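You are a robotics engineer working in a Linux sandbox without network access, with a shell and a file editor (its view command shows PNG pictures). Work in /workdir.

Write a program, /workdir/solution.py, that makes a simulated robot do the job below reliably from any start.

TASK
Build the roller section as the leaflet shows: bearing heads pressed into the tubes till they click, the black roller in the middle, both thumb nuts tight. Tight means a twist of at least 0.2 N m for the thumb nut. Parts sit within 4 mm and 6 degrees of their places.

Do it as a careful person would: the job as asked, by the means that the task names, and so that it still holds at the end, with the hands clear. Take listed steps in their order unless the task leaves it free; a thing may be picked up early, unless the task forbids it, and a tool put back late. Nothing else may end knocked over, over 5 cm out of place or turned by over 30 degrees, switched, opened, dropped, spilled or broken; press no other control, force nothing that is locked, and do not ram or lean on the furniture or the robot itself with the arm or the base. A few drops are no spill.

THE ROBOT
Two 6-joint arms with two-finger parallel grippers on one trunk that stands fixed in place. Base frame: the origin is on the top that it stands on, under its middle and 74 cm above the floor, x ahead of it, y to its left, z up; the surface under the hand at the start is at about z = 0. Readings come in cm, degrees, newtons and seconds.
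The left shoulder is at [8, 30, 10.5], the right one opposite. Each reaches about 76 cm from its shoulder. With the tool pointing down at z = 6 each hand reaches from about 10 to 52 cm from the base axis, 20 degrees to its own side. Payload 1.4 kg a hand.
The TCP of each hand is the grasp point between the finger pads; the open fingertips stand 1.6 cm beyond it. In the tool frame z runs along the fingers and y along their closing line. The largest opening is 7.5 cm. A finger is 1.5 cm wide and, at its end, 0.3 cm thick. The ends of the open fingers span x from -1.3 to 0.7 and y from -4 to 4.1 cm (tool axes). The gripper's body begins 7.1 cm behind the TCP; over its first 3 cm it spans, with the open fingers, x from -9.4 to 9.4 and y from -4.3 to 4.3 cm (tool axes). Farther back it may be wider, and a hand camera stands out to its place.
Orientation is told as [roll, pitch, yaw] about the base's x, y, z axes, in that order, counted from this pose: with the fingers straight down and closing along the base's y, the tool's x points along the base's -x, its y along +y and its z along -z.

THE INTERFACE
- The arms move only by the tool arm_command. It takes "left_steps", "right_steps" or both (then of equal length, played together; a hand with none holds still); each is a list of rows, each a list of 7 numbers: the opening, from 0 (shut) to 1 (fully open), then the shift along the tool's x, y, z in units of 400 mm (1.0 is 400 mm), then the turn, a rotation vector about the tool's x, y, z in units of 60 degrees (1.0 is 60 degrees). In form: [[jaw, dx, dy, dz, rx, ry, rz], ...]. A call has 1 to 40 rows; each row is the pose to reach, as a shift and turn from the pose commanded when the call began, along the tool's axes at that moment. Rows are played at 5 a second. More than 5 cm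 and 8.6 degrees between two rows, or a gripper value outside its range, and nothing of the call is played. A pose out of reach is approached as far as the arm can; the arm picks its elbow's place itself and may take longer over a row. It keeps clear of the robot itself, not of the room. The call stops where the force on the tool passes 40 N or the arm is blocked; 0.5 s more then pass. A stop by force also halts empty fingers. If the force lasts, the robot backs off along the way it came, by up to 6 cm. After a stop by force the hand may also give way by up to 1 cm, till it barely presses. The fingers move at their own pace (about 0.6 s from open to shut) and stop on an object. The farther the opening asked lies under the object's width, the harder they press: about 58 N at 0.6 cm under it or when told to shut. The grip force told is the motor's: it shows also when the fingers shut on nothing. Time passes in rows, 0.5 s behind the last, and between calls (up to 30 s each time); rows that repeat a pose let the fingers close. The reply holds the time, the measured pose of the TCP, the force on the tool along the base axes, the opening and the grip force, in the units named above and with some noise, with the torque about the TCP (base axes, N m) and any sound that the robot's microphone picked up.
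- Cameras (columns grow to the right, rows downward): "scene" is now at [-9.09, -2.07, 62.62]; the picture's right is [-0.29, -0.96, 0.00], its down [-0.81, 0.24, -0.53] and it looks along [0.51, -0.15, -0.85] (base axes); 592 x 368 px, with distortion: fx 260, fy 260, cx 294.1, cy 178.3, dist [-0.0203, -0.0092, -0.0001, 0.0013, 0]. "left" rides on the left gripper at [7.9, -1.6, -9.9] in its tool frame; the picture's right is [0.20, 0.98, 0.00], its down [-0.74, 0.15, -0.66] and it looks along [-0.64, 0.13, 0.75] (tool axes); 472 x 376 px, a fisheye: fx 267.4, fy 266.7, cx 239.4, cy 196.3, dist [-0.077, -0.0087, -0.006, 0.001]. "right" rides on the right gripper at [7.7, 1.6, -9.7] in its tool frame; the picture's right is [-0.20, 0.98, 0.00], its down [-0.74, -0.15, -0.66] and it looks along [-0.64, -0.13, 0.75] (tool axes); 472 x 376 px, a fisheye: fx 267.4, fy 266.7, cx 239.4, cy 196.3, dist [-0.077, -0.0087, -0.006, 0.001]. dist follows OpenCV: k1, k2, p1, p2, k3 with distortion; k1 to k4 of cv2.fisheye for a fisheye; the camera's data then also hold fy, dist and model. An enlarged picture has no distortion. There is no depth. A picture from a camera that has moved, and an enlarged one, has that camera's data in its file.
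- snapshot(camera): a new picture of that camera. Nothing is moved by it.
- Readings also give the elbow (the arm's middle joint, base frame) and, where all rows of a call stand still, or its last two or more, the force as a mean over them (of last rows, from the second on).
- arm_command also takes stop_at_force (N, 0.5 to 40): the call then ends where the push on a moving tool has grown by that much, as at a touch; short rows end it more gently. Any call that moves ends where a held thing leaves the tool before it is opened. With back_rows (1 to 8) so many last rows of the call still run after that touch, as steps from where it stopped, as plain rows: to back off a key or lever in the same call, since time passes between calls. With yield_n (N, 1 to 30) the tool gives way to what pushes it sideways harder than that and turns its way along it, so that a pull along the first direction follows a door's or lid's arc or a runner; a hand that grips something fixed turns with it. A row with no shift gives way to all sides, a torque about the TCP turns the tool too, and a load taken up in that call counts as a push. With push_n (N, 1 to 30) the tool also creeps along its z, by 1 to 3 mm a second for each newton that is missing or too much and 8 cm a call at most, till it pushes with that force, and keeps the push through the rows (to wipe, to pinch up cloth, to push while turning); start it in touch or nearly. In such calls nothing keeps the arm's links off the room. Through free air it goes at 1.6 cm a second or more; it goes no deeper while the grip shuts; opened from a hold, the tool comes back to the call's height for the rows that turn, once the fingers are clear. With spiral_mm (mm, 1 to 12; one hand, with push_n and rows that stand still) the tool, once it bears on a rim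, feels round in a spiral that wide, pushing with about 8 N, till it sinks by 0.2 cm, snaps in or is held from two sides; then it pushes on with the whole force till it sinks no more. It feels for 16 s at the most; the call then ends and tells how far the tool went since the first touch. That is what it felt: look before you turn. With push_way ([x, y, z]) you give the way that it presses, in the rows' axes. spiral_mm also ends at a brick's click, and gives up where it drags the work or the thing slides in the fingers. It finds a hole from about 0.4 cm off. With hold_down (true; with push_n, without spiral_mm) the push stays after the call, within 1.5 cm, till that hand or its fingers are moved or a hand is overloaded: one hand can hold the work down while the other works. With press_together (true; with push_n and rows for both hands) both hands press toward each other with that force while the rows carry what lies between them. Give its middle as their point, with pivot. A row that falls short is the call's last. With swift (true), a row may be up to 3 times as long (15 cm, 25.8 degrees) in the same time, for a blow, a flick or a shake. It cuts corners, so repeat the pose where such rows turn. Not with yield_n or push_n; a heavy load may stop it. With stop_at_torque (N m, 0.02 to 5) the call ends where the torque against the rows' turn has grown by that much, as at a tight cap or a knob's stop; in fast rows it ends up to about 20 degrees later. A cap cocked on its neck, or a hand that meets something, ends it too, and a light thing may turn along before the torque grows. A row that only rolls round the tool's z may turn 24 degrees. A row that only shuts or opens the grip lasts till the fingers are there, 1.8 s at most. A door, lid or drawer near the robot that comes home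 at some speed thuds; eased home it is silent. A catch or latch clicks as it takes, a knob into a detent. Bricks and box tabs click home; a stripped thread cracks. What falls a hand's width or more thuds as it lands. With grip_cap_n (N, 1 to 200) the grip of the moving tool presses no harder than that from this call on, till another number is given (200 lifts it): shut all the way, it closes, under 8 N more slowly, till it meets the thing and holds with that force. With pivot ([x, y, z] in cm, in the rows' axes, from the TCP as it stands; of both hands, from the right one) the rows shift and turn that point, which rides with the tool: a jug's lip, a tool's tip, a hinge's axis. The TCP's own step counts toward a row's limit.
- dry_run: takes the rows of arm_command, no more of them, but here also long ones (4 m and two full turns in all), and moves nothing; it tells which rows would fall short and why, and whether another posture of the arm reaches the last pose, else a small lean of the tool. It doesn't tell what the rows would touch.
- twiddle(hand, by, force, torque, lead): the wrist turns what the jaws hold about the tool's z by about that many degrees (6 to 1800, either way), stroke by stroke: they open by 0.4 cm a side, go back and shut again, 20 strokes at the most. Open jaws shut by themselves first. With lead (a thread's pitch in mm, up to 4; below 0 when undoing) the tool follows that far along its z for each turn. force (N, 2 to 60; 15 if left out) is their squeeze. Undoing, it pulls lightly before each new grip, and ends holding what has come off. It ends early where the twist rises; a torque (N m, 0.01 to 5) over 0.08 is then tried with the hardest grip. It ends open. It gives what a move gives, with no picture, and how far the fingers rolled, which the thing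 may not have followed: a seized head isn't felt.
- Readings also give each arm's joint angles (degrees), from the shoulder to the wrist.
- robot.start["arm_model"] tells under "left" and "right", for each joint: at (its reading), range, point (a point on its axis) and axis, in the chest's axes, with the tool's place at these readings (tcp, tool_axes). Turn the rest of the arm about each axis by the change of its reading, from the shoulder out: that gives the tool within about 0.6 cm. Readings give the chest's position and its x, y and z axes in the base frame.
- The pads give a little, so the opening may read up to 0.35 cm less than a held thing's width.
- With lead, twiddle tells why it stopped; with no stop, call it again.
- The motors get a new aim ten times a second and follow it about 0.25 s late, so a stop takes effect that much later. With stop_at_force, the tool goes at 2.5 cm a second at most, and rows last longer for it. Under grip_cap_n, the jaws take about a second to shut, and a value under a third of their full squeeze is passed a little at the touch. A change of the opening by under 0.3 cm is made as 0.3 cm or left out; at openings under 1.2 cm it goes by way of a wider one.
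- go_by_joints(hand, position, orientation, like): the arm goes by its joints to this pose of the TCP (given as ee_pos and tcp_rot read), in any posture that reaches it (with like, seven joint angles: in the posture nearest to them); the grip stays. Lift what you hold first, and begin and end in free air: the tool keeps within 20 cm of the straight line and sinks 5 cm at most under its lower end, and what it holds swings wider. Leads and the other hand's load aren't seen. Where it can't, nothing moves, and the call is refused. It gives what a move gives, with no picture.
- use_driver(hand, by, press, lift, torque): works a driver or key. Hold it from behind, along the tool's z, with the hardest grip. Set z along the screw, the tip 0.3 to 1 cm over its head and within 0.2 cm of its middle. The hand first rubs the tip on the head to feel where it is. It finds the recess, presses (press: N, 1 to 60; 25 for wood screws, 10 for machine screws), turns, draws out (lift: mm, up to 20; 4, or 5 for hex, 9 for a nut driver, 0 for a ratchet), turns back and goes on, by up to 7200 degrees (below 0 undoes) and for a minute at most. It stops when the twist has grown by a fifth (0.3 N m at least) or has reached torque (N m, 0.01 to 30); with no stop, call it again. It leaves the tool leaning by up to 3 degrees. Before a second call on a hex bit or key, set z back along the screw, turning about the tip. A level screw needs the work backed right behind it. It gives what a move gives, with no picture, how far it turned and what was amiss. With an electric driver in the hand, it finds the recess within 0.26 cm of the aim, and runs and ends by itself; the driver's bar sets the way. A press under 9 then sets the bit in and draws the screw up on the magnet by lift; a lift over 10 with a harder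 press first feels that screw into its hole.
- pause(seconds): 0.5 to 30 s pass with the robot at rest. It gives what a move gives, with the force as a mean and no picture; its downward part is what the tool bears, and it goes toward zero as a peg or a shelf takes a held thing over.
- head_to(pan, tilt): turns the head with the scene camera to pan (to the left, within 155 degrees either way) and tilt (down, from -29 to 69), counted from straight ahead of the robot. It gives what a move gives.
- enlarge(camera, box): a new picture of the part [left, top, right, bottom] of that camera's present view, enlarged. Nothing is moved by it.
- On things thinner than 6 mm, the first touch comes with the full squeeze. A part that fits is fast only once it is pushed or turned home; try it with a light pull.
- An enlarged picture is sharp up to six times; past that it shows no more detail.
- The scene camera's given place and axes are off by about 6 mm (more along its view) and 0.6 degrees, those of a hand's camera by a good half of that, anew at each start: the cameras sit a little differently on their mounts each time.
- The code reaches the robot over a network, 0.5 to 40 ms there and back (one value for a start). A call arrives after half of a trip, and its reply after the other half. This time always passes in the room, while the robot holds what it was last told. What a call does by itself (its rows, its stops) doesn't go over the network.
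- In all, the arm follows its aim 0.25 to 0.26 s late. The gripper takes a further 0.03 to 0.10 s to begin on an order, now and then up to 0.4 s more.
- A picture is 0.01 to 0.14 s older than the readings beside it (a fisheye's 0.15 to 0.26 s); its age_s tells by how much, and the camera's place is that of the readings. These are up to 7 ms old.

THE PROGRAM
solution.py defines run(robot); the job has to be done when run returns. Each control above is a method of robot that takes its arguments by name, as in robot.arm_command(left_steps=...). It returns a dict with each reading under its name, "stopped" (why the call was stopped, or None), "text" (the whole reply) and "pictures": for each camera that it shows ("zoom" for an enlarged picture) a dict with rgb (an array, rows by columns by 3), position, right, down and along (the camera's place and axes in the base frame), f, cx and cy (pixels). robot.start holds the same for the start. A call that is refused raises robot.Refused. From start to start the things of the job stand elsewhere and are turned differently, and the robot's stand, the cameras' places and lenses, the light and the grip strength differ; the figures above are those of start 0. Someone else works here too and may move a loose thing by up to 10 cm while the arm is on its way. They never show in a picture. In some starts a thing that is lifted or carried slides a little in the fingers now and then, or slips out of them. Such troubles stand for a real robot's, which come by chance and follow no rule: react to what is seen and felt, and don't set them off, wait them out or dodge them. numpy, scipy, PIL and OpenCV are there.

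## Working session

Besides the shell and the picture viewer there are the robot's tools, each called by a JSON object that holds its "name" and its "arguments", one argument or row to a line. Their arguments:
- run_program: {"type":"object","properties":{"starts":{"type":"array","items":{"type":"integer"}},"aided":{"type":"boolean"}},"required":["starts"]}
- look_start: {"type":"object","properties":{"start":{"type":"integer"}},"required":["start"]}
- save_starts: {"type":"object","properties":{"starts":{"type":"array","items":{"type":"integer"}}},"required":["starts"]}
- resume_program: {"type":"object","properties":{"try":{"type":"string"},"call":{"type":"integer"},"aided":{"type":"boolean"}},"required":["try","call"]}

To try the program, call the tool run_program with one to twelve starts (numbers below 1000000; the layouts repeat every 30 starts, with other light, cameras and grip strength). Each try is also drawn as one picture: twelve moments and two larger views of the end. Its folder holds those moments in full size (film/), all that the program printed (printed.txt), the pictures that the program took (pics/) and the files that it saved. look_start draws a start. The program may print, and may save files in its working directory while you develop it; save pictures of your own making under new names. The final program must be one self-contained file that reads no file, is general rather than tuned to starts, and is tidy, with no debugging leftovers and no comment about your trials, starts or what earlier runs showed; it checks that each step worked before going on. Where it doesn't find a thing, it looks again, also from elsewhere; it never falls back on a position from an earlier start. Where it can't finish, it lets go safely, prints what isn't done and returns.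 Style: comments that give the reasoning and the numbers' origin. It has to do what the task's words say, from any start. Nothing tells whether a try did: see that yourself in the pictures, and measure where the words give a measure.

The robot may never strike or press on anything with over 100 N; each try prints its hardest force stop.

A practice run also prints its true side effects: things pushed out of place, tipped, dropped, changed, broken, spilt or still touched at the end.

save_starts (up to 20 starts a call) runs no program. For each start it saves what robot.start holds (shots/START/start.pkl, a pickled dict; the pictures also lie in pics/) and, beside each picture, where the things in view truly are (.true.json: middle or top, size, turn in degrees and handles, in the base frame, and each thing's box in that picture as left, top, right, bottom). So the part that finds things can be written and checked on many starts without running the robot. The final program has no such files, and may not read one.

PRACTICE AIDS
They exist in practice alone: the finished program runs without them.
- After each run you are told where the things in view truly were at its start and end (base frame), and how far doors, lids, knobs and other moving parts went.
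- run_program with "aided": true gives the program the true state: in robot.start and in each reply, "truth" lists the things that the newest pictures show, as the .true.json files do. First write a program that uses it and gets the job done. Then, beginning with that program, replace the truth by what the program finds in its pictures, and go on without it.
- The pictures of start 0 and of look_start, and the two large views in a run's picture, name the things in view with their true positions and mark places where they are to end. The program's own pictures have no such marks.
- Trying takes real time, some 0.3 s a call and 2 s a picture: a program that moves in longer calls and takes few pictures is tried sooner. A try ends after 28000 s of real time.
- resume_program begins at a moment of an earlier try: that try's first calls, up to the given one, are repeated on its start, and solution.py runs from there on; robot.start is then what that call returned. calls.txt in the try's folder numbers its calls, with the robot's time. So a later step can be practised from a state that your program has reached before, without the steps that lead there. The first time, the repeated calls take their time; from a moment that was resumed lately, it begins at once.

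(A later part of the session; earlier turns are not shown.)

```bash
cd /workdir && cat src/p6*.py
```

```text
# ---------------------------------------------------------------- driving an arm

# Each joint acts as a spring toward its aim; the force readings give the stiffness (N m per radian).
STIFFNESS = np.array([80, 80, 80, 10, 10, 10])
# How far a joint comes to rest behind its aim, unloaded and per N m that it bears, and how much that scatters.
FRICTION, LOAD_FRICTION = np.array([[.35, .1, .45, .45, .55, .6], [0, .27, .12, .5, .7, 0]]) * DEG
SCATTER = .13 * DEG
# How far a link trails its motor, and how far it sags per N m.
PLAY, SAG = np.array([[.17, .03, .01, .04, .06, .06], [0, .08, 0, .45, .55, 0]]) * DEG
HAND_WEIGHT, HAND_MIDDLE = 10, (-4.4, 0, -10)
# What is unknown about an arm, as standard deviations: the joints' zeros, the foot's place and tilt, and the
# camera's place and turn on its mount.
ARM_DOUBT = np.r_[np.array([.7, .7, .6, 3.5, 2, 3.5]) * DEG, 1.4, .6, .5, np.array([.3, 1.1, .01]) * DEG,
                  .35, .35, .7, np.full(3, .3 * DEG)]
BERTH = 4.5     # the robot's own guard keeps about this much farther from its feet and long links than they reach
JOINT_SETS = (np.arange(64)[:, None] >> np.arange(6)) % 2


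class Cloud:
    """Balls as an obstacle."""

    def __init__(self, balls):
        self.balls = balls

    def bounds(self):
        return (self.balls[:, :3] - self.balls[:, 3:]).min(0), (self.balls[:, :3] + self.balls[:, 3:]).max(0)

    def distance(self, points):
        parts = np.array_split(points, 1 + len(points) // 5000)     # to spare memory
        return np.concatenate([(cdist(part, self.balls[:, :3]) - self.balls[:, 3]).min(1) for part in parts])


class Limb(Cloud):
    """A part of the other arm."""


class Arm:
    """One arm, driven by its true joint angles: its errors, friction and load are allowed for here."""

    def __init__(self, cell, hand):
        self.cell, self.hand = cell, hand
        self.side = 1 if hand == 'left' else -1
        self.read = Chain(cell.reply, hand)
        self.lens = Lens(cell.reply['pictures'][hand])
        self.set_errors(0 * ARM_DOUBT)
        self.motors = self.aim = self.read.backward(Chain.tool_reading(cell.reply, hand))
        self.aim_sure = False
        self.way = np.zeros(6)          # the side of its play on which each motor stands, -1 to 1
        self.trim = np.zeros(6)         # the part of the load that is not accounted for, as an angle
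        self.opening = OPEN
        self.calibrated = False
        self.shunned = []               # postures that it has failed to get to
        self.busy = False               # holding something for the other hand to work on
        self.held, self.held_width, self.grip = None, 0, np.eye(4)

    def set_errors(self, errors):
        self.errors, self.true = errors, copy.copy(self.read)
        self.true.foot = nudged(self.read.foot, errors[6:12])
        self.true.mount = self.read.mount @ pose(errors[12:15], errors[15:])
        self.true.limits = self.read.limits + errors[:6, None]

    def sense(self):
        motors = self.read.backward(Chain.tool_reading(self.cell.reply, self.hand))
        self.motors, self.way = motors, np.clip(self.way + (motors - self.motors) / PLAY, -1, 1)
        if self.held:
            self.held.T = self.tool() @ self.grip

    def load(self, q):
        """Joint torques that bear what the hand holds."""
        if self.held is None:
            return 0 * q
        return self.true.torques(q, carry(self.grip, self.held.shape.middle[None])[0], self.held.kind.weight * Z)

    def burden(self, q):
        """Joint torques that bear the hand with its load; the robot itself allows for the hand alone."""
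        return self.true.torques(q, HAND_MIDDLE, HAND_WEIGHT * Z) + self.load(q)

    def bend(self, q, way):
        """True joint angles less read ones."""
        return self.errors[:6] - way * PLAY - SAG * self.burden(q)

    def q(self):
        return self.motors + self.bend(self.motors + self.errors[:6], self.way)

    def tool(self):
        return self.true.forward(self.q())

    def camera(self):
        return self.tool() @ self.true.mount

    def width(self):
        return self.cell.reply[self.hand + '_grip_width']

    def has_lost(self):
        return self.width() < self.held_width - .5

    def balls(self):
        return self.true.balls(self.q(), self.width())

    def limbs(self, q, width):
        """The arm as the other one has to see it: the fingers, the palm, the wrist, and the long links."""
        parts = np.split(self.true.balls(q, width), np.cumsum([2 * len(FINGER), len(PALM) + len(self.true.stalk), 4]))
        return [Limb(part) for part in parts[:3]] + [Limb(parts[3] + (0, 0, 0, BERTH))]

    def dislike(self, q):
        """A cost of postures near those that it has failed to get to, so that the next plan differs."""
        return sum((8 * np.exp(-(norm((q - bad) * (1, 1, 1, 1, 1, .5)) / .6) ** 2) for bad in self.shunned), 0 * q[..., 0])

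    def friction(self, q):
        return FRICTION + LOAD_FRICTION * np.abs(self.burden(q))

    def aims(self, path, force, point=0 * Z):
        """The aims under which the arm follows a finely sampled path, and the joints' ways along it.

        On the way, a point of the tool frame is to exert a force.
        """
        ways = [self.way]
        for step in np.diff(path, axis=0):
            ways.append(np.clip(ways[-1] + step / (.06 * DEG), -1, 1))
        ways = np.array(ways)
        pull = ways * self.friction(path) + self.trim + (self.load(path) + self.true.torques(path, point, force)) / STIFFNESS
        return path - self.bend(path, ways) + pull, ways

    def within_limits(self, aims):
        return np.clip(aims, *(self.read.limits + (.3 * DEG, -.3 * DEG)).T)

    def command(self, aims, swift=False):
        """Play one row for each aim; returns why the arm stopped early, if it did."""
        aims = self.within_limits(aims)
        for part in np.split(aims, range(40, len(aims), 40)):
            steps = inverse(self.read.forward(self.aim)) @ self.read.forward(part)
            rows = np.c_[np.full(len(part), self.opening / OPEN), steps[:, :3, 3] / 40, rotvec(steps[:, :3, :3]) / (60 * DEG)]
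            reply = self.cell.call('arm_command', swift=swift, **{self.hand + '_steps': rows.tolist()})
            self.aim = part[-1]
            stop = reply['stopped'] or ('fell short' if 'as far as the arm can' in reply['text'] else None)
            if stop:
                self.cell.recover_aims()
                self.shunned += [self.aim + self.errors[:6]] * (stop == 'fell short')
                return stop
        return None

    def recover_aim(self, reply):
        """Estimate the aim from readings at rest: the force read is the joints' pull toward their aims."""
        force = reply.get(self.hand + '_mean force', reply[self.hand + '_contact_force'])
        pull = self.read.torques(self.motors, 0 * Z, np.array(force), np.array(reply[self.hand + '_moment']))
        self.aim, self.aim_sure = self.motors - pull / STIFFNESS, False

    def renew_aim(self):
        """Make the aim exactly known again, by the one call that takes an absolute pose. Only in free air."""
        aim = self.within_limits(self.aim)
        T = self.read.forward(aim)
        like = np.insert((aim * self.read.signs + STRETCHED) / DEG, 2, 0)
        turn = Rotation.from_matrix(T[:3, :3] * (-1, 1, -1)).as_euler('xyz', degrees=True)
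        try:
            self.cell.call('go_by_joints', hand=self.hand, position=T[:3, 3].tolist(), orientation=turn.tolist(),
                           like=like.tolist())
            self.aim, self.aim_sure = aim, True
        except Setback:
            pass        # the estimate serves till the next chance

    def drive(self, aims, pace=1.):
        """Go through aims, easing in and out; pace 1 is 4.5 cm or 8 degrees a row."""
        aims = refined(np.vstack([self.aim, aims]))
        steps = gap(*(self.read.forward(part) for part in (aims[1:], aims[:-1])))
        effort = np.r_[0, np.cumsum(np.maximum(norm(steps[:, :3]) / 4.5, norm(steps[:, 3:]) / (8 * DEG)) + 1e-9)]
        count = int(np.ceil(effort[-1] / pace + 1.3))
        speeds = np.minimum(np.minimum(np.arange(1, count + 1) * .5, np.arange(count, 0, -1) * .37), 1)
        marks = np.r_[np.cumsum(speeds) / speeds.sum(), 1] * effort[-1]
        stop = self.command(np.stack([np.interp(marks, effort, column) for column in aims.T], 1), swift=pace > 1)
        if stop:
            raise Setback(f'the {self.hand} arm stopped: {stop}')

    def follow(self, path, pace=1., force=0 * Z):
        """Go through true joint angles."""
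        aims, ways = self.aims(refined(path), force)
        self.drive(aims, pace)
        self.way = np.where(np.abs(path - path[-1]).max(0) > 2 * DEG, ways[-1], self.way)
        self.sense()

    def line(self, goal, start=None):
        """True joint angles along the straight line to a tool pose."""
        start = self.tool() if start is None else start
        step = gap(goal, start)
        count = int(max(norm(step[:3]) / .5, norm(step[3:]) / (2 * DEG))) + 2
        return self.true.backward(nudged(start, np.outer(np.linspace(0, 1, count), step)))

    def slide(self, goal, pace=.3):
        path = self.line(goal)
        if self.true.slack(path).min() < -DEG:
            raise Setback(f'the {self.hand} arm does not reach')
        self.follow(path, pace)

    def draw_off(self, by, pace=.2):
        """Shift the hand straight, as far of the way as the arm reaches."""
        path = self.line(shifted(self.tool(), by))
        path = path[np.logical_and.accumulate(self.true.slack(path) > -DEG)]
        if len(path) > 1:
            self.follow(path, pace)

    def settle(self, goal, points=np.zeros((1, 3)), within=.07, tries=6, upright=.4):
        """Bring some points of the tool frame to where the goal has them; returns the miss in cm.

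        Each joint that moves adds its scatter, so as few as serve are moved. The others' aims are put in the
        middle of their friction, where they stay still. Height counts by the factor `upright`.
        """
        def miss(q):
            T = self.true.forward(q)
            apart = (carry(goal, points) - carry(T, points)) * (1, 1, upright) / np.sqrt(len(points))
            return np.r_[apart.ravel(), 3.5 * gap(goal, T)[3:]]

        urge = np.zeros(6)
        for attempt in range(tries + 1):
            q, before = self.q(), self.motors
            error = miss(q)
            note('   settle', norm(error), gap(goal, self.tool())[:3])
            if norm(error) < within or attempt == tries or not norm(error) < 4:
                return norm(error)
            effects = -slopes(miss, q) * JOINT_SETS[1:, None]
            steps = np.linalg.solve(np.swapaxes(effects, 1, 2) @ effects + np.eye(6), (error @ effects)[..., None])
            left = ((error - (effects @ steps)[..., 0]) ** 2).sum(1) + .6 * SCATTER ** 2 * (effects ** 2).sum((1, 2))
            step = steps[left.argmin(), :, 0]
            way = np.sign(step)
            urge = np.where(urge * way > 0, urge, 0)
            step += np.abs(way) * (way - self.way) * PLAY
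            pull = way * self.friction(q) + self.load(q) / STIFFNESS
            aim = before + step + pull + self.trim + urge - way * SCATTER
            stop = self.command(np.array([aim, aim]))
            if stop:
                raise Setback(f'the {self.hand} arm stopped: {stop}')
            moved = way * (self.motors - before) > .08 * DEG
            self.trim += moved * .4 * (aim - self.motors - pull - self.trim)
            urge = np.where(moved, urge / 2, urge + way * .17 * DEG)

    def jaws(self, opening):
        self.opening = float(np.clip(opening, 0, OPEN))
        self.command(np.array([self.aim] * 2))

    def relax(self):
        """Stop pushing, so that the hand stays where it is when its fingers open."""
        self.trim = 0 * self.trim
        with suppress(Setback):     # after a stop it no longer pushes either
            self.drive(self.motors[None], .5)

    def push(self, force, point=0 * Z):
        """Aim so that a point of the tool frame exerts a force where it is; returns why the arm stopped, if it did."""
        aim = self.aims(self.q()[None], force, point)[0][0]
        return self.command(self.aim + np.outer((.35, .7, 1, 1), aim - self.aim))

    def room(self, q, obstacles, width=None, held=None, grip=None, far=3., top=True):
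        """For each posture, the least distance from the arm and what it carries to the obstacles and the top."""
        if not len(q):
            return np.zeros(0)
        balls = self.true.balls(q, self.width() if width is None else width)[:, :-3]    # the shoulder stays put
        fingers, hand = 2 * len(FINGER), len(self.true.hand_balls(0))
        balls[:, fingers:, 3] += .4         # all but the fingers is known less well
        links = slice(hand + 4, balls.shape[1])
        if held is not None:
            skin = carry(self.true.forward(q) @ grip, held.skin[::1 + len(held.skin) // 150])
            balls = np.hstack([balls, np.dstack([skin, np.full(skin.shape[:2], .1)])])
        room = np.full(len(q), float(far))
        if top:
            some = balls[:, np.r_[:fingers:3, fingers:hand, links.stop:balls.shape[1]:3]]
            local = carry(inverse(self.true.frames(q)[1]), some[..., :3])
            to_upper_arm = norm(local - np.clip(local, -3, 22) * Z) - some[..., 3] - BERTH - 1
            room = np.min([room, (balls[..., 2] - balls[..., 3]).min(1), to_upper_arm.min(1)], 0)
        for obstacle in obstacles:
            low, high = obstacle.bounds()
            radii = balls[..., 3].copy()
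            radii[:, links] += BERTH * isinstance(obstacle, Limb)
            reach = radii[..., None] + far
            rows, columns = np.nonzero(((balls[..., :3] > low - reach) & (balls[..., :3] < high + reach)).all(-1))
            if len(rows):
                np.minimum.at(room, rows, obstacle.distance(balls[rows, columns, :3]) - radii[rows, columns])
        return room

    def route(self, goal, margin=2.):
        """A path to a posture that keeps a margin, or near its ends as much as they leave.

        Random postures are joined into a road map; only the legs of the shortest way are tested.
        """
        obstacles = self.cell.obstacles(self)
        load = (self.held.shape, self.grip) if self.held else (None, None)

        def room(q):
            return self.room(q, obstacles, None, *load, far=margin + .1)

        nodes = ends = np.array([self.q(), goal])
        tools, allowed = self.true.forward(ends), room(ends) - .25

        def clear(q):
            away = norm(self.true.forward(q)[:, None, :3, 3] - tools[:, :3, 3])
            return room(q) > np.minimum((allowed + .07 * margin * np.maximum(away - 1, 0)).min(1), margin)

        def passable(a, b):
            fine = refined(nodes[[a, b]], 1.5 * DEG)
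            return all(clear(part).all() for part in (fine[3::6], fine) if len(part))

        # The plain detour is to rise from both ends and swing the waist at that height.
        risen = self.true.backward(shifted(tools, np.outer((3, 7, 12, 20), Z)[:, None]))
        swung = np.dstack([risen[:, ::-1, :1], risen[..., 1:]])
        tested = {}
        for scatter in (0, .1, .2, .3, .45, .6, .8, 1.1):
            # Random ones lift the hand more often than not: the shoulder and elbow turn back.
            noise = RANDOM.normal(size=(40, 6)) * (.4, .4, .4, .7, .6, .6) + (0, -.4, -.3, 0, 0, 0)
            vias = ends[0] + RANDOM.beta(.3, .3, (40, 1)) * (ends[1] - ends[0]) + scatter * noise
            vias = vias if scatter else np.vstack([*risen, *swung])
            vias = np.clip(vias[np.isfinite(vias).all(1)], *(self.true.limits + (5 * DEG, -5 * DEG)).T)
            nodes = np.vstack([nodes, vias[clear(vias)]])
            costs = cdist(nodes, nodes) + .05
            for leg, free in tested.items():
                costs[leg] = costs[leg[::-1]] = costs[leg] if free else np.inf
            for _ in range(80):
                before, stops = dijkstra(costs, indices=1, return_predecessors=True)[1], [0]
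                while before[stops[-1]] >= 0:
                    stops.append(before[stops[-1]])
                if stops[-1] != 1:
                    break
                for leg in zip(stops, stops[1:]):
                    if leg not in tested:
                        tested[leg] = passable(*leg)
                    if not tested[leg]:
                        costs[leg] = costs[leg[::-1]] = np.inf
                        break
                else:
                    return nodes[stops]
        if margin < 1:
            self.shunned.append(goal)
            raise Setback(f'no free way for the {self.hand} arm')
        return self.route(goal, .6 * margin)

    def travel(self, goal, margin=2.):
        if not self.aim_sure:
            self.renew_aim()
        self.trim = 0 * self.trim
        self.follow(self.route(goal, margin), .7 if self.held else 1.)

    def park(self):
        """Swing out sideways, clear of the scene camera's view; a loaded hand stays over the top."""
        goal = np.array([(10 if self.held else 105) * self.side, 15, -5, 62, 0, 0]) * DEG
        if norm(self.q() - goal) > 10 * DEG:
            self.travel(goal, 3.)


def refined(path, step=.5 * DEG):
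    """A path through joint angles with further points, so that no joint moves more than a step between two."""
    legs = [np.linspace(a, b, int(np.abs(b - a).max() / step) + 2)[1:] for a, b in zip(path, path[1:])]
    return np.vstack([path[:1], *legs])
```

```bash
cd /workdir && cat src/p0*.py src/p1*.py src/p2*.py
```

```text
"""Build the roller section with two arms.

Lengths are in cm, angles in radians, forces in N. A pose is a 4 x 4 matrix in the base frame.
"""
import copy
from contextlib import suppress

import cv2
import numpy as np
from scipy.optimize import least_squares
from scipy.sparse.csgraph import dijkstra
from scipy.spatial.distance import cdist
from scipy.spatial.transform import Rotation

DEG = np.pi / 180
X, Y, Z = np.eye(3)
RANDOM = np.random.default_rng(0)


class Setback(Exception):
    """A step did not go as planned; it is tried anew from what is seen then."""


# ---------------------------------------------------------------- poses

def pose(place=(0, 0, 0), turn=(0, 0, 0)):
    """Poses from places and rotation vectors; both may be arrays of them."""
    place, turn = np.broadcast_arrays(np.asarray(place, float), np.asarray(turn, float))
    out = np.zeros(place.shape[:-1] + (4, 4))
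    out[..., :3, :3] = Rotation.from_rotvec(turn.reshape(-1, 3).copy()).as_matrix().reshape(turn.shape + (3,))
    out[..., :3, 3] = place
    out[..., 3, 3] = 1
    return out


def spin(axis, angles):
    return pose(turn=np.multiply.outer(angles, axis))


def inverse(T):
    return np.linalg.inv(T)


def carry(T, points):
    """Points (n x 3) given in the frame T, in the outer frame; T may be an array of poses."""
    return points @ np.swapaxes(T[..., :3, :3], -1, -2) + T[..., None, :3, 3]


def rotvec(R):
    return Rotation.from_matrix(R.reshape(-1, 3, 3)).as_rotvec().reshape(R.shape[:-2] + (3,))


def nudged(T, step):
    """T shifted by step[:3] and turned about its own origin by step[3:], in the outer axes."""
    out = pose(turn=step[..., 3:]) @ T
    out[..., :3, 3] = T[..., :3, 3] + step[..., :3]
    return out


def gap(T, base):
    """The step that nudges base to T."""
    turn = rotvec(T[..., :3, :3] @ np.swapaxes(base[..., :3, :3], -1, -2))
    return np.concatenate([T[..., :3, 3] - base[..., :3, 3], turn], -1)


def shifted(T, by):
    return pose(by) @ T


def norm(v):
    return np.sqrt(np.einsum('...i,...i', v, v))


def unit(v):
    return v / (norm(v)[..., None] + 1e-12)


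def angle(a, b):
    return np.arccos(np.clip(np.sum(unit(a) * unit(b), -1), -1, 1))


def pointed(T, direction):
    """T turned the shortest way so that its z axis lies along direction."""
    axis = np.cross(T[:3, 2], direction) + 1e-9 * T[:3, 0]
    return nudged(T, np.r_[0, 0, 0, unit(axis) * angle(T[:3, 2], direction)])


def nearest_turn(T, like):
    """T turned about its own z axis so that it is most like another pose."""
    return shifted(pointed(like, T[:3, 2]), T[:3, 3] - like[:3, 3])


def spread(shift, degrees, axes=None):
    """Covariance of a pose from its standard deviations, along the axes of the pose `axes` if given."""
    cov = np.diag(np.r_[np.broadcast_to(shift, 3), np.broadcast_to(degrees, 3) * DEG] ** 2)
    both = np.kron(np.eye(2), np.eye(3) if axes is None else axes[:3, :3])
    return both @ cov @ both.T


def slopes(function, at, step=1e-4):
    """Jacobian by differences; the derivatives run along the last axis."""
    base = function(at)
    return np.stack([(function(at + step * e) - base) / step for e in np.eye(len(at))], -1)


# ---------------------------------------------------------------- shapes

def box(xs, ys, zs, tint=None):
    low, high = np.array([xs, ys, zs], float).T
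    return (low + high) / 2, (high - low) / 2, False, tint


def rod(radius, zs, tint=None, at=(0, 0)):
    return np.r_[at, np.mean(zs)], np.array([radius, radius, (zs[1] - zs[0]) / 2]), True, tint


def circle(count):
    turns = (np.arange(count) + .5) * 2 * np.pi / count
    return np.c_[np.cos(turns), np.sin(turns), np.zeros(count)]


def between(a, b, pitch):
    """Points about `pitch` apart on a line, leaving out its ends."""
    a, b = np.asarray(a, float), np.asarray(b, float)
    count = max(1, int(round(norm(b - a) / pitch)))
    return a + np.outer((np.arange(count) + .5) / count, b - a)


def box_lines(centre, half):
    return [(centre + half * (a * p + b * q - r), centre + half * (a * p + b * q + r))
            for p, q, r in ((X, Y, Z), (Y, Z, X), (Z, X, Y)) for a in (-1, 1) for b in (-1, 1)]


class Shape:
    """Boxes and upright rods, with the edges that show in a picture: lines, rings and the rods' outlines.

    A ring is (radius, z) about the shape's z axis. Edges are sampled `pitch` apart.
    """

    def __init__(self, solids, rings=(), lines=(), pitch=.5):
        self.solids, self.rings, self.lines, self.pitch = list(solids), list(rings), list(lines), pitch
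        self.centres, self.halves, self.round = (np.array([s[i] for s in solids]) for i in range(3))
        points, ways = [np.zeros((0, 3))], [np.zeros((0, 3))]
        for radius, z in rings:
            out = circle(int(2 * np.pi * radius / pitch) + 4)
            points.append(radius * out + z * Z)
            ways.append(np.cross(Z, out))
        for a, b in lines:
            points.append(between(a, b, pitch))
            ways.append(np.tile(unit(np.subtract(b, a)), (len(points[-1]), 1)))
        self.points, self.ways = np.vstack(points), np.vstack(ways)
        patches = [self._surface(*solid[:3]) for solid in solids]
        self.skin = np.vstack(patches)
        self.tints = np.repeat([solid[3] for solid in solids], [len(p) for p in patches])
        self.low, self.high = (self.centres - self.halves).min(0), (self.centres + self.halves).max(0)
        self.middle, self.size = (self.low + self.high) / 2, norm(self.high - self.low)
        self.ends = np.array([self.low, self.high]) * Z

    def _surface(self, centre, half, is_round):
        pitch = 2 * self.pitch
        if is_round:
            out = half[0] * circle(int(2 * np.pi * half[0] / pitch) + 3)
            rims = [out + z for z in between(-half * Z, half * Z, pitch)]
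            return centre + np.vstack(rims + [.85 * out + side * half * Z for side in (-1, 1)])
        faces = [side * half * r + a + between(-half * q, half * q, pitch)
                 for p, q, r in ((X, Y, Z), (Y, Z, X), (Z, X, Y)) for side in (-1, 1)
                 for a in between(-half * p, half * p, pitch)]
        return centre + np.vstack(faces)

    def distance(self, points):
        """Signed distance of points, given in the shape's frame."""
        best = np.inf
        for centre, half, is_round, _ in self.solids:
            d = np.abs(points - centre)
            if is_round:
                d = np.stack([np.hypot(d[..., 0], d[..., 1]), d[..., 2]], -1) - half[1:]
            else:
                d = d - half
            best = np.minimum(best, norm(np.maximum(d, 0)) + np.minimum(d.max(-1), 0))
        return best

    def hides(self, eye, points, shrink=.02):
        """Whether the shape stands between the eye and each point."""
        start, half = eye - self.centres, np.maximum(self.halves - shrink, .01)
        way = (points - eye)[:, None] + 1e-9
        ends = (np.stack([-half, half])[:, None] - start) / way
        enter, leave = ends.min(0).max(-1), ends.max(0).min(-1)
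        a, b = (way[..., :2] ** 2).sum(-1), (way[..., :2] * start[:, :2]).sum(-1)
        root = np.sqrt(np.maximum(b * b - a * ((start[:, :2] ** 2).sum(-1) - half[:, 0] ** 2), 0))
        enter = np.where(self.round, np.maximum(enter, (-b - root) / a), enter)
        leave = np.where(self.round, np.minimum(leave, (-b + root) / a), leave)
        return (np.maximum(enter, 0) < np.minimum(leave, 1)).any(1)

    def outline(self, eye):
        """Points and directions of the edges that the shape itself does not hide from the eye."""
        points, ways = [self.points], [self.ways]
        for centre, half in zip(self.centres[self.round], self.halves[self.round]):
            toward = (eye - centre) * (X + Y)
            if norm(toward) > 1.5 * half[0]:
                near = half[0] / norm(toward)
                for side in (-1, 1):
                    foot = centre + half[0] * (near * unit(toward)
                                               + side * np.sqrt(1 - near ** 2) * np.cross(Z, unit(toward)))
                    points.append(between(foot - half * Z, foot + half * Z, self.pitch))
                    ways.append(np.tile(Z, (len(points[-1]), 1)))
        points, ways = np.vstack(points), np.vstack(ways)
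        keep = ~self.hides(eye, points) & (np.abs(np.sum(ways * unit(points - eye), 1)) < .95)
        return points[keep], ways[keep]


class Assembly:
    """Shapes at fixed poses, which serve together as one shape."""

    def __init__(self, parts):
        self.parts = [(shape, T, inverse(T)) for shape, T in parts]
        self.points = np.vstack([carry(T, shape.points) for shape, T, _ in self.parts])
        self.skin = np.vstack([carry(T, shape.skin) for shape, T, _ in self.parts])
        self.tints = np.concatenate([shape.tints for shape, *_ in self.parts])
        self.low, self.high = (f(np.vstack([self.points, self.skin]), 0) for f in (np.min, np.max))
        self.middle, self.size = (self.low + self.high) / 2, norm(self.high - self.low)

    def distance(self, points):
        return np.min([shape.distance(carry(back, points)) for shape, _, back in self.parts], 0)

    def hides(self, eye, points, shrink=.02):
        return np.any([shape.hides(carry(back, eye[None])[0], carry(back, points), shrink)
                       for shape, _, back in self.parts], 0)

    def outline(self, eye):
        edges = [(T, *shape.outline(carry(back, eye[None])[0])) for shape, T, back in self.parts]
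        points = np.vstack([carry(T, points) for T, points, _ in edges])
        keep = ~self.hides(eye, points)
        return points[keep], np.vstack([ways @ T[:3, :3].T for T, _, ways in edges])[keep]


# The kit's measures, taken from enlarged pictures of its parts.
# Frame: x runs along its walls; it is the same when turned by half a turn.
WALL_TOP, WALL_IN, WALL_OUT, FRAME_END, FEET, PLATE = 5., 7.4, 9., 11.25, .28, .8
NOTCH_PITCH, NOTCH_HALF, NOTCH_FLOOR, NOTCH_BEVEL = 7.5, .55, 3.6, .3
STUD, STUD_TOP, PIN_TOP = np.array([3.75, -8.2, 0]), 8.7, 6.45


def frame_shape():
    profile = [(-FRAME_END, FEET), (-FRAME_END, WALL_TOP)]
    for middle in NOTCH_PITCH * np.arange(-1, 2):
        flank = [(NOTCH_HALF + NOTCH_BEVEL, WALL_TOP), (NOTCH_HALF, WALL_TOP - NOTCH_BEVEL), (NOTCH_HALF, NOTCH_FLOOR)]
        profile += [(middle - x, z) for x, z in flank] + [(middle + x, z) for x, z in flank[::-1]]
    profile += [(FRAME_END, WALL_TOP), (FRAME_END, FEET)]
    length = (-FRAME_END, FRAME_END)
    solids, lines = [box(length, (-WALL_OUT, WALL_OUT), (FEET, PLATE), 'plain')], []
    for side in (-1, 1):
        across = sorted((side * WALL_IN, side * WALL_OUT))
        solids.append(box(length, across, (FEET, NOTCH_FLOOR), 'plain'))
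        for middle in NOTCH_PITCH * np.arange(-1.5, 2):
            ends = middle + np.array([-1, 1]) * (NOTCH_PITCH / 2 - NOTCH_HALF)
            solids.append(box(np.clip(ends, *length), across, (NOTCH_FLOOR, WALL_TOP - NOTCH_BEVEL)))
            ends -= np.array([-1, 1]) * NOTCH_BEVEL
            solids.append(box(np.clip(ends, *length), across, (WALL_TOP - NOTCH_BEVEL, WALL_TOP), 'plain'))
        solids.append(rod(.28, (WALL_TOP, STUD_TOP), at=side * STUD[:2]))
        solids.append(rod(.3, (WALL_TOP, PIN_TOP - .2), at=side * STUD[:2] * (-1, 1)))
        for y in across:
            lines += [((a[0], y, a[1]), (b[0], y, b[1])) for a, b in zip(profile, profile[1:])]
        lines += [((x, across[0], z), (x, across[1], z)) for x, z in profile[1:-1]]
        lines += [((-FRAME_END, side * y, z), (FRAME_END, side * y, z)) for y, z in ((WALL_OUT, FEET), (WALL_IN, PLATE))]
        lines += [((side * FRAME_END, -y, z), (side * FRAME_END, y, z)) for y, z in ((WALL_OUT, FEET), (WALL_IN, PLATE))]
    return Shape(solids, lines=lines, pitch=.8)


FRAME = frame_shape()
# Head: z runs from the plug to the axle, from the face of the flange that meets the tube.
PLUG, FLANGE, HUB_TOP, AXLE_TOP, AXLE_RADIUS = 1.4, .35, .8, 2.45, .5
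HEAD_RODS = [(2.5, (0, FLANGE), 'blue'), (1.2, (FLANGE, HUB_TOP - .1), None), (AXLE_RADIUS, (HUB_TOP - .1, AXLE_TOP - .1), None)]
HEAD_RINGS = [(2.5, 0), (2.5, FLANGE), (1.65, FLANGE + .06), (1.2, HUB_TOP - .1), (.4, AXLE_TOP)]
HEAD = Shape([rod(*part) for part in HEAD_RODS] + [rod(2.24, (.2 - PLUG, 0), 'blue'), rod(2., (-PLUG, .2 - PLUG))],
             rings=HEAD_RINGS + [(2.02, -PLUG)], pitch=.35)
TUBE_RADIUS, TUBE_END = 2.5, 6.5


def roller_shape(tint, heads):
    """A tube with no head, with one at its +z end, or with two."""
    solids, rings = [rod(TUBE_RADIUS, (-TUBE_END, TUBE_END), tint)], []
    for end in (1, -1)[:heads]:
        solids += [rod(radius, np.sort(end * (TUBE_END + np.array(zs))), tint) for radius, zs, tint in HEAD_RODS]
        rings += [(radius, end * (TUBE_END + z)) for radius, z in HEAD_RINGS]
    for end in (1, -1)[heads:]:
        rings += [(TUBE_RADIUS, end * TUBE_END), (2.28, end * TUBE_END)]
    return Shape(solids, rings, pitch=.45)


STEEL, BLACK = ([roller_shape(tint, heads) for heads in range(3)] for tint in ('pale', 'dark'))
# Guide: z runs along it, x along its two holes.
GUIDE_HALF = np.array([1.2, .9, 11.25])
GUIDE = Shape([box(*np.outer(GUIDE_HALF, (-1, 1)), 'yellow')], lines=box_lines(np.zeros(3), GUIDE_HALF) + [
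    (centre + .35 * a[[2, 0, 1]], centre + .35 * b[[2, 0, 1]])
    for centre in (x * X + z * Z for x in (-1.2, 1.2) for z in (-3.75, 3.75))
    for a, b in zip(circle(10), np.roll(circle(10), 1, 0))])
# Nut: z runs from its collar to its knurled head, from the collar's face.
NUT_RADIUS, NUT_COLLAR, NUT_TOP = 1.31, .7, 1.8
NUT = Shape([rod(NUT_RADIUS, (NUT_COLLAR, NUT_TOP), 'dim'), rod(.69, (0, NUT_COLLAR), 'dim')],
            rings=[(NUT_RADIUS, NUT_COLLAR), (NUT_RADIUS, NUT_TOP), (.69, 0), (.34, 0), (.34, NUT_TOP)], pitch=.25)
# The end of a stud that stands out of its guide, from its tip. Only its outline tells; the thread's ridges all look alike.
STUD_END = Shape([rod(.28, (-1.1, -.15))], pitch=.05)
BOARD_TOP = 1.2
BOARD = Shape([box((-13, 13), (-13.5, 13.5), (0, BOARD_TOP), 'plain')],
              lines=box_lines(BOARD_TOP / 2 * Z, np.array([13, 13.5, BOARD_TOP / 2])), pitch=1.5)
# The leaflet, an A3 sheet on a board that leans back; the survey shows its lowest strip.
LEAFLET_LEAN = 28.5
LEAFLET_FOOT = Shape([box((0, .3), (-21.3, 21.3), (0, 8), 'pale')], pitch=1., lines=[
    (-21.3 * Y, 21.3 * Y), *((y * Y, y * Y + 8 * Z) for y in (-21.3, 21.3))])
LEAFLET = Shape([box((-.3, 15), (-21.6, 21.6), (-8, 30))], pitch=9)
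BLOCK = Shape([rod(2.5, (0, 2.4), 'plain')], rings=[(2.5, 0), (2.5, 2.4), (1.3, 2.4)])
```

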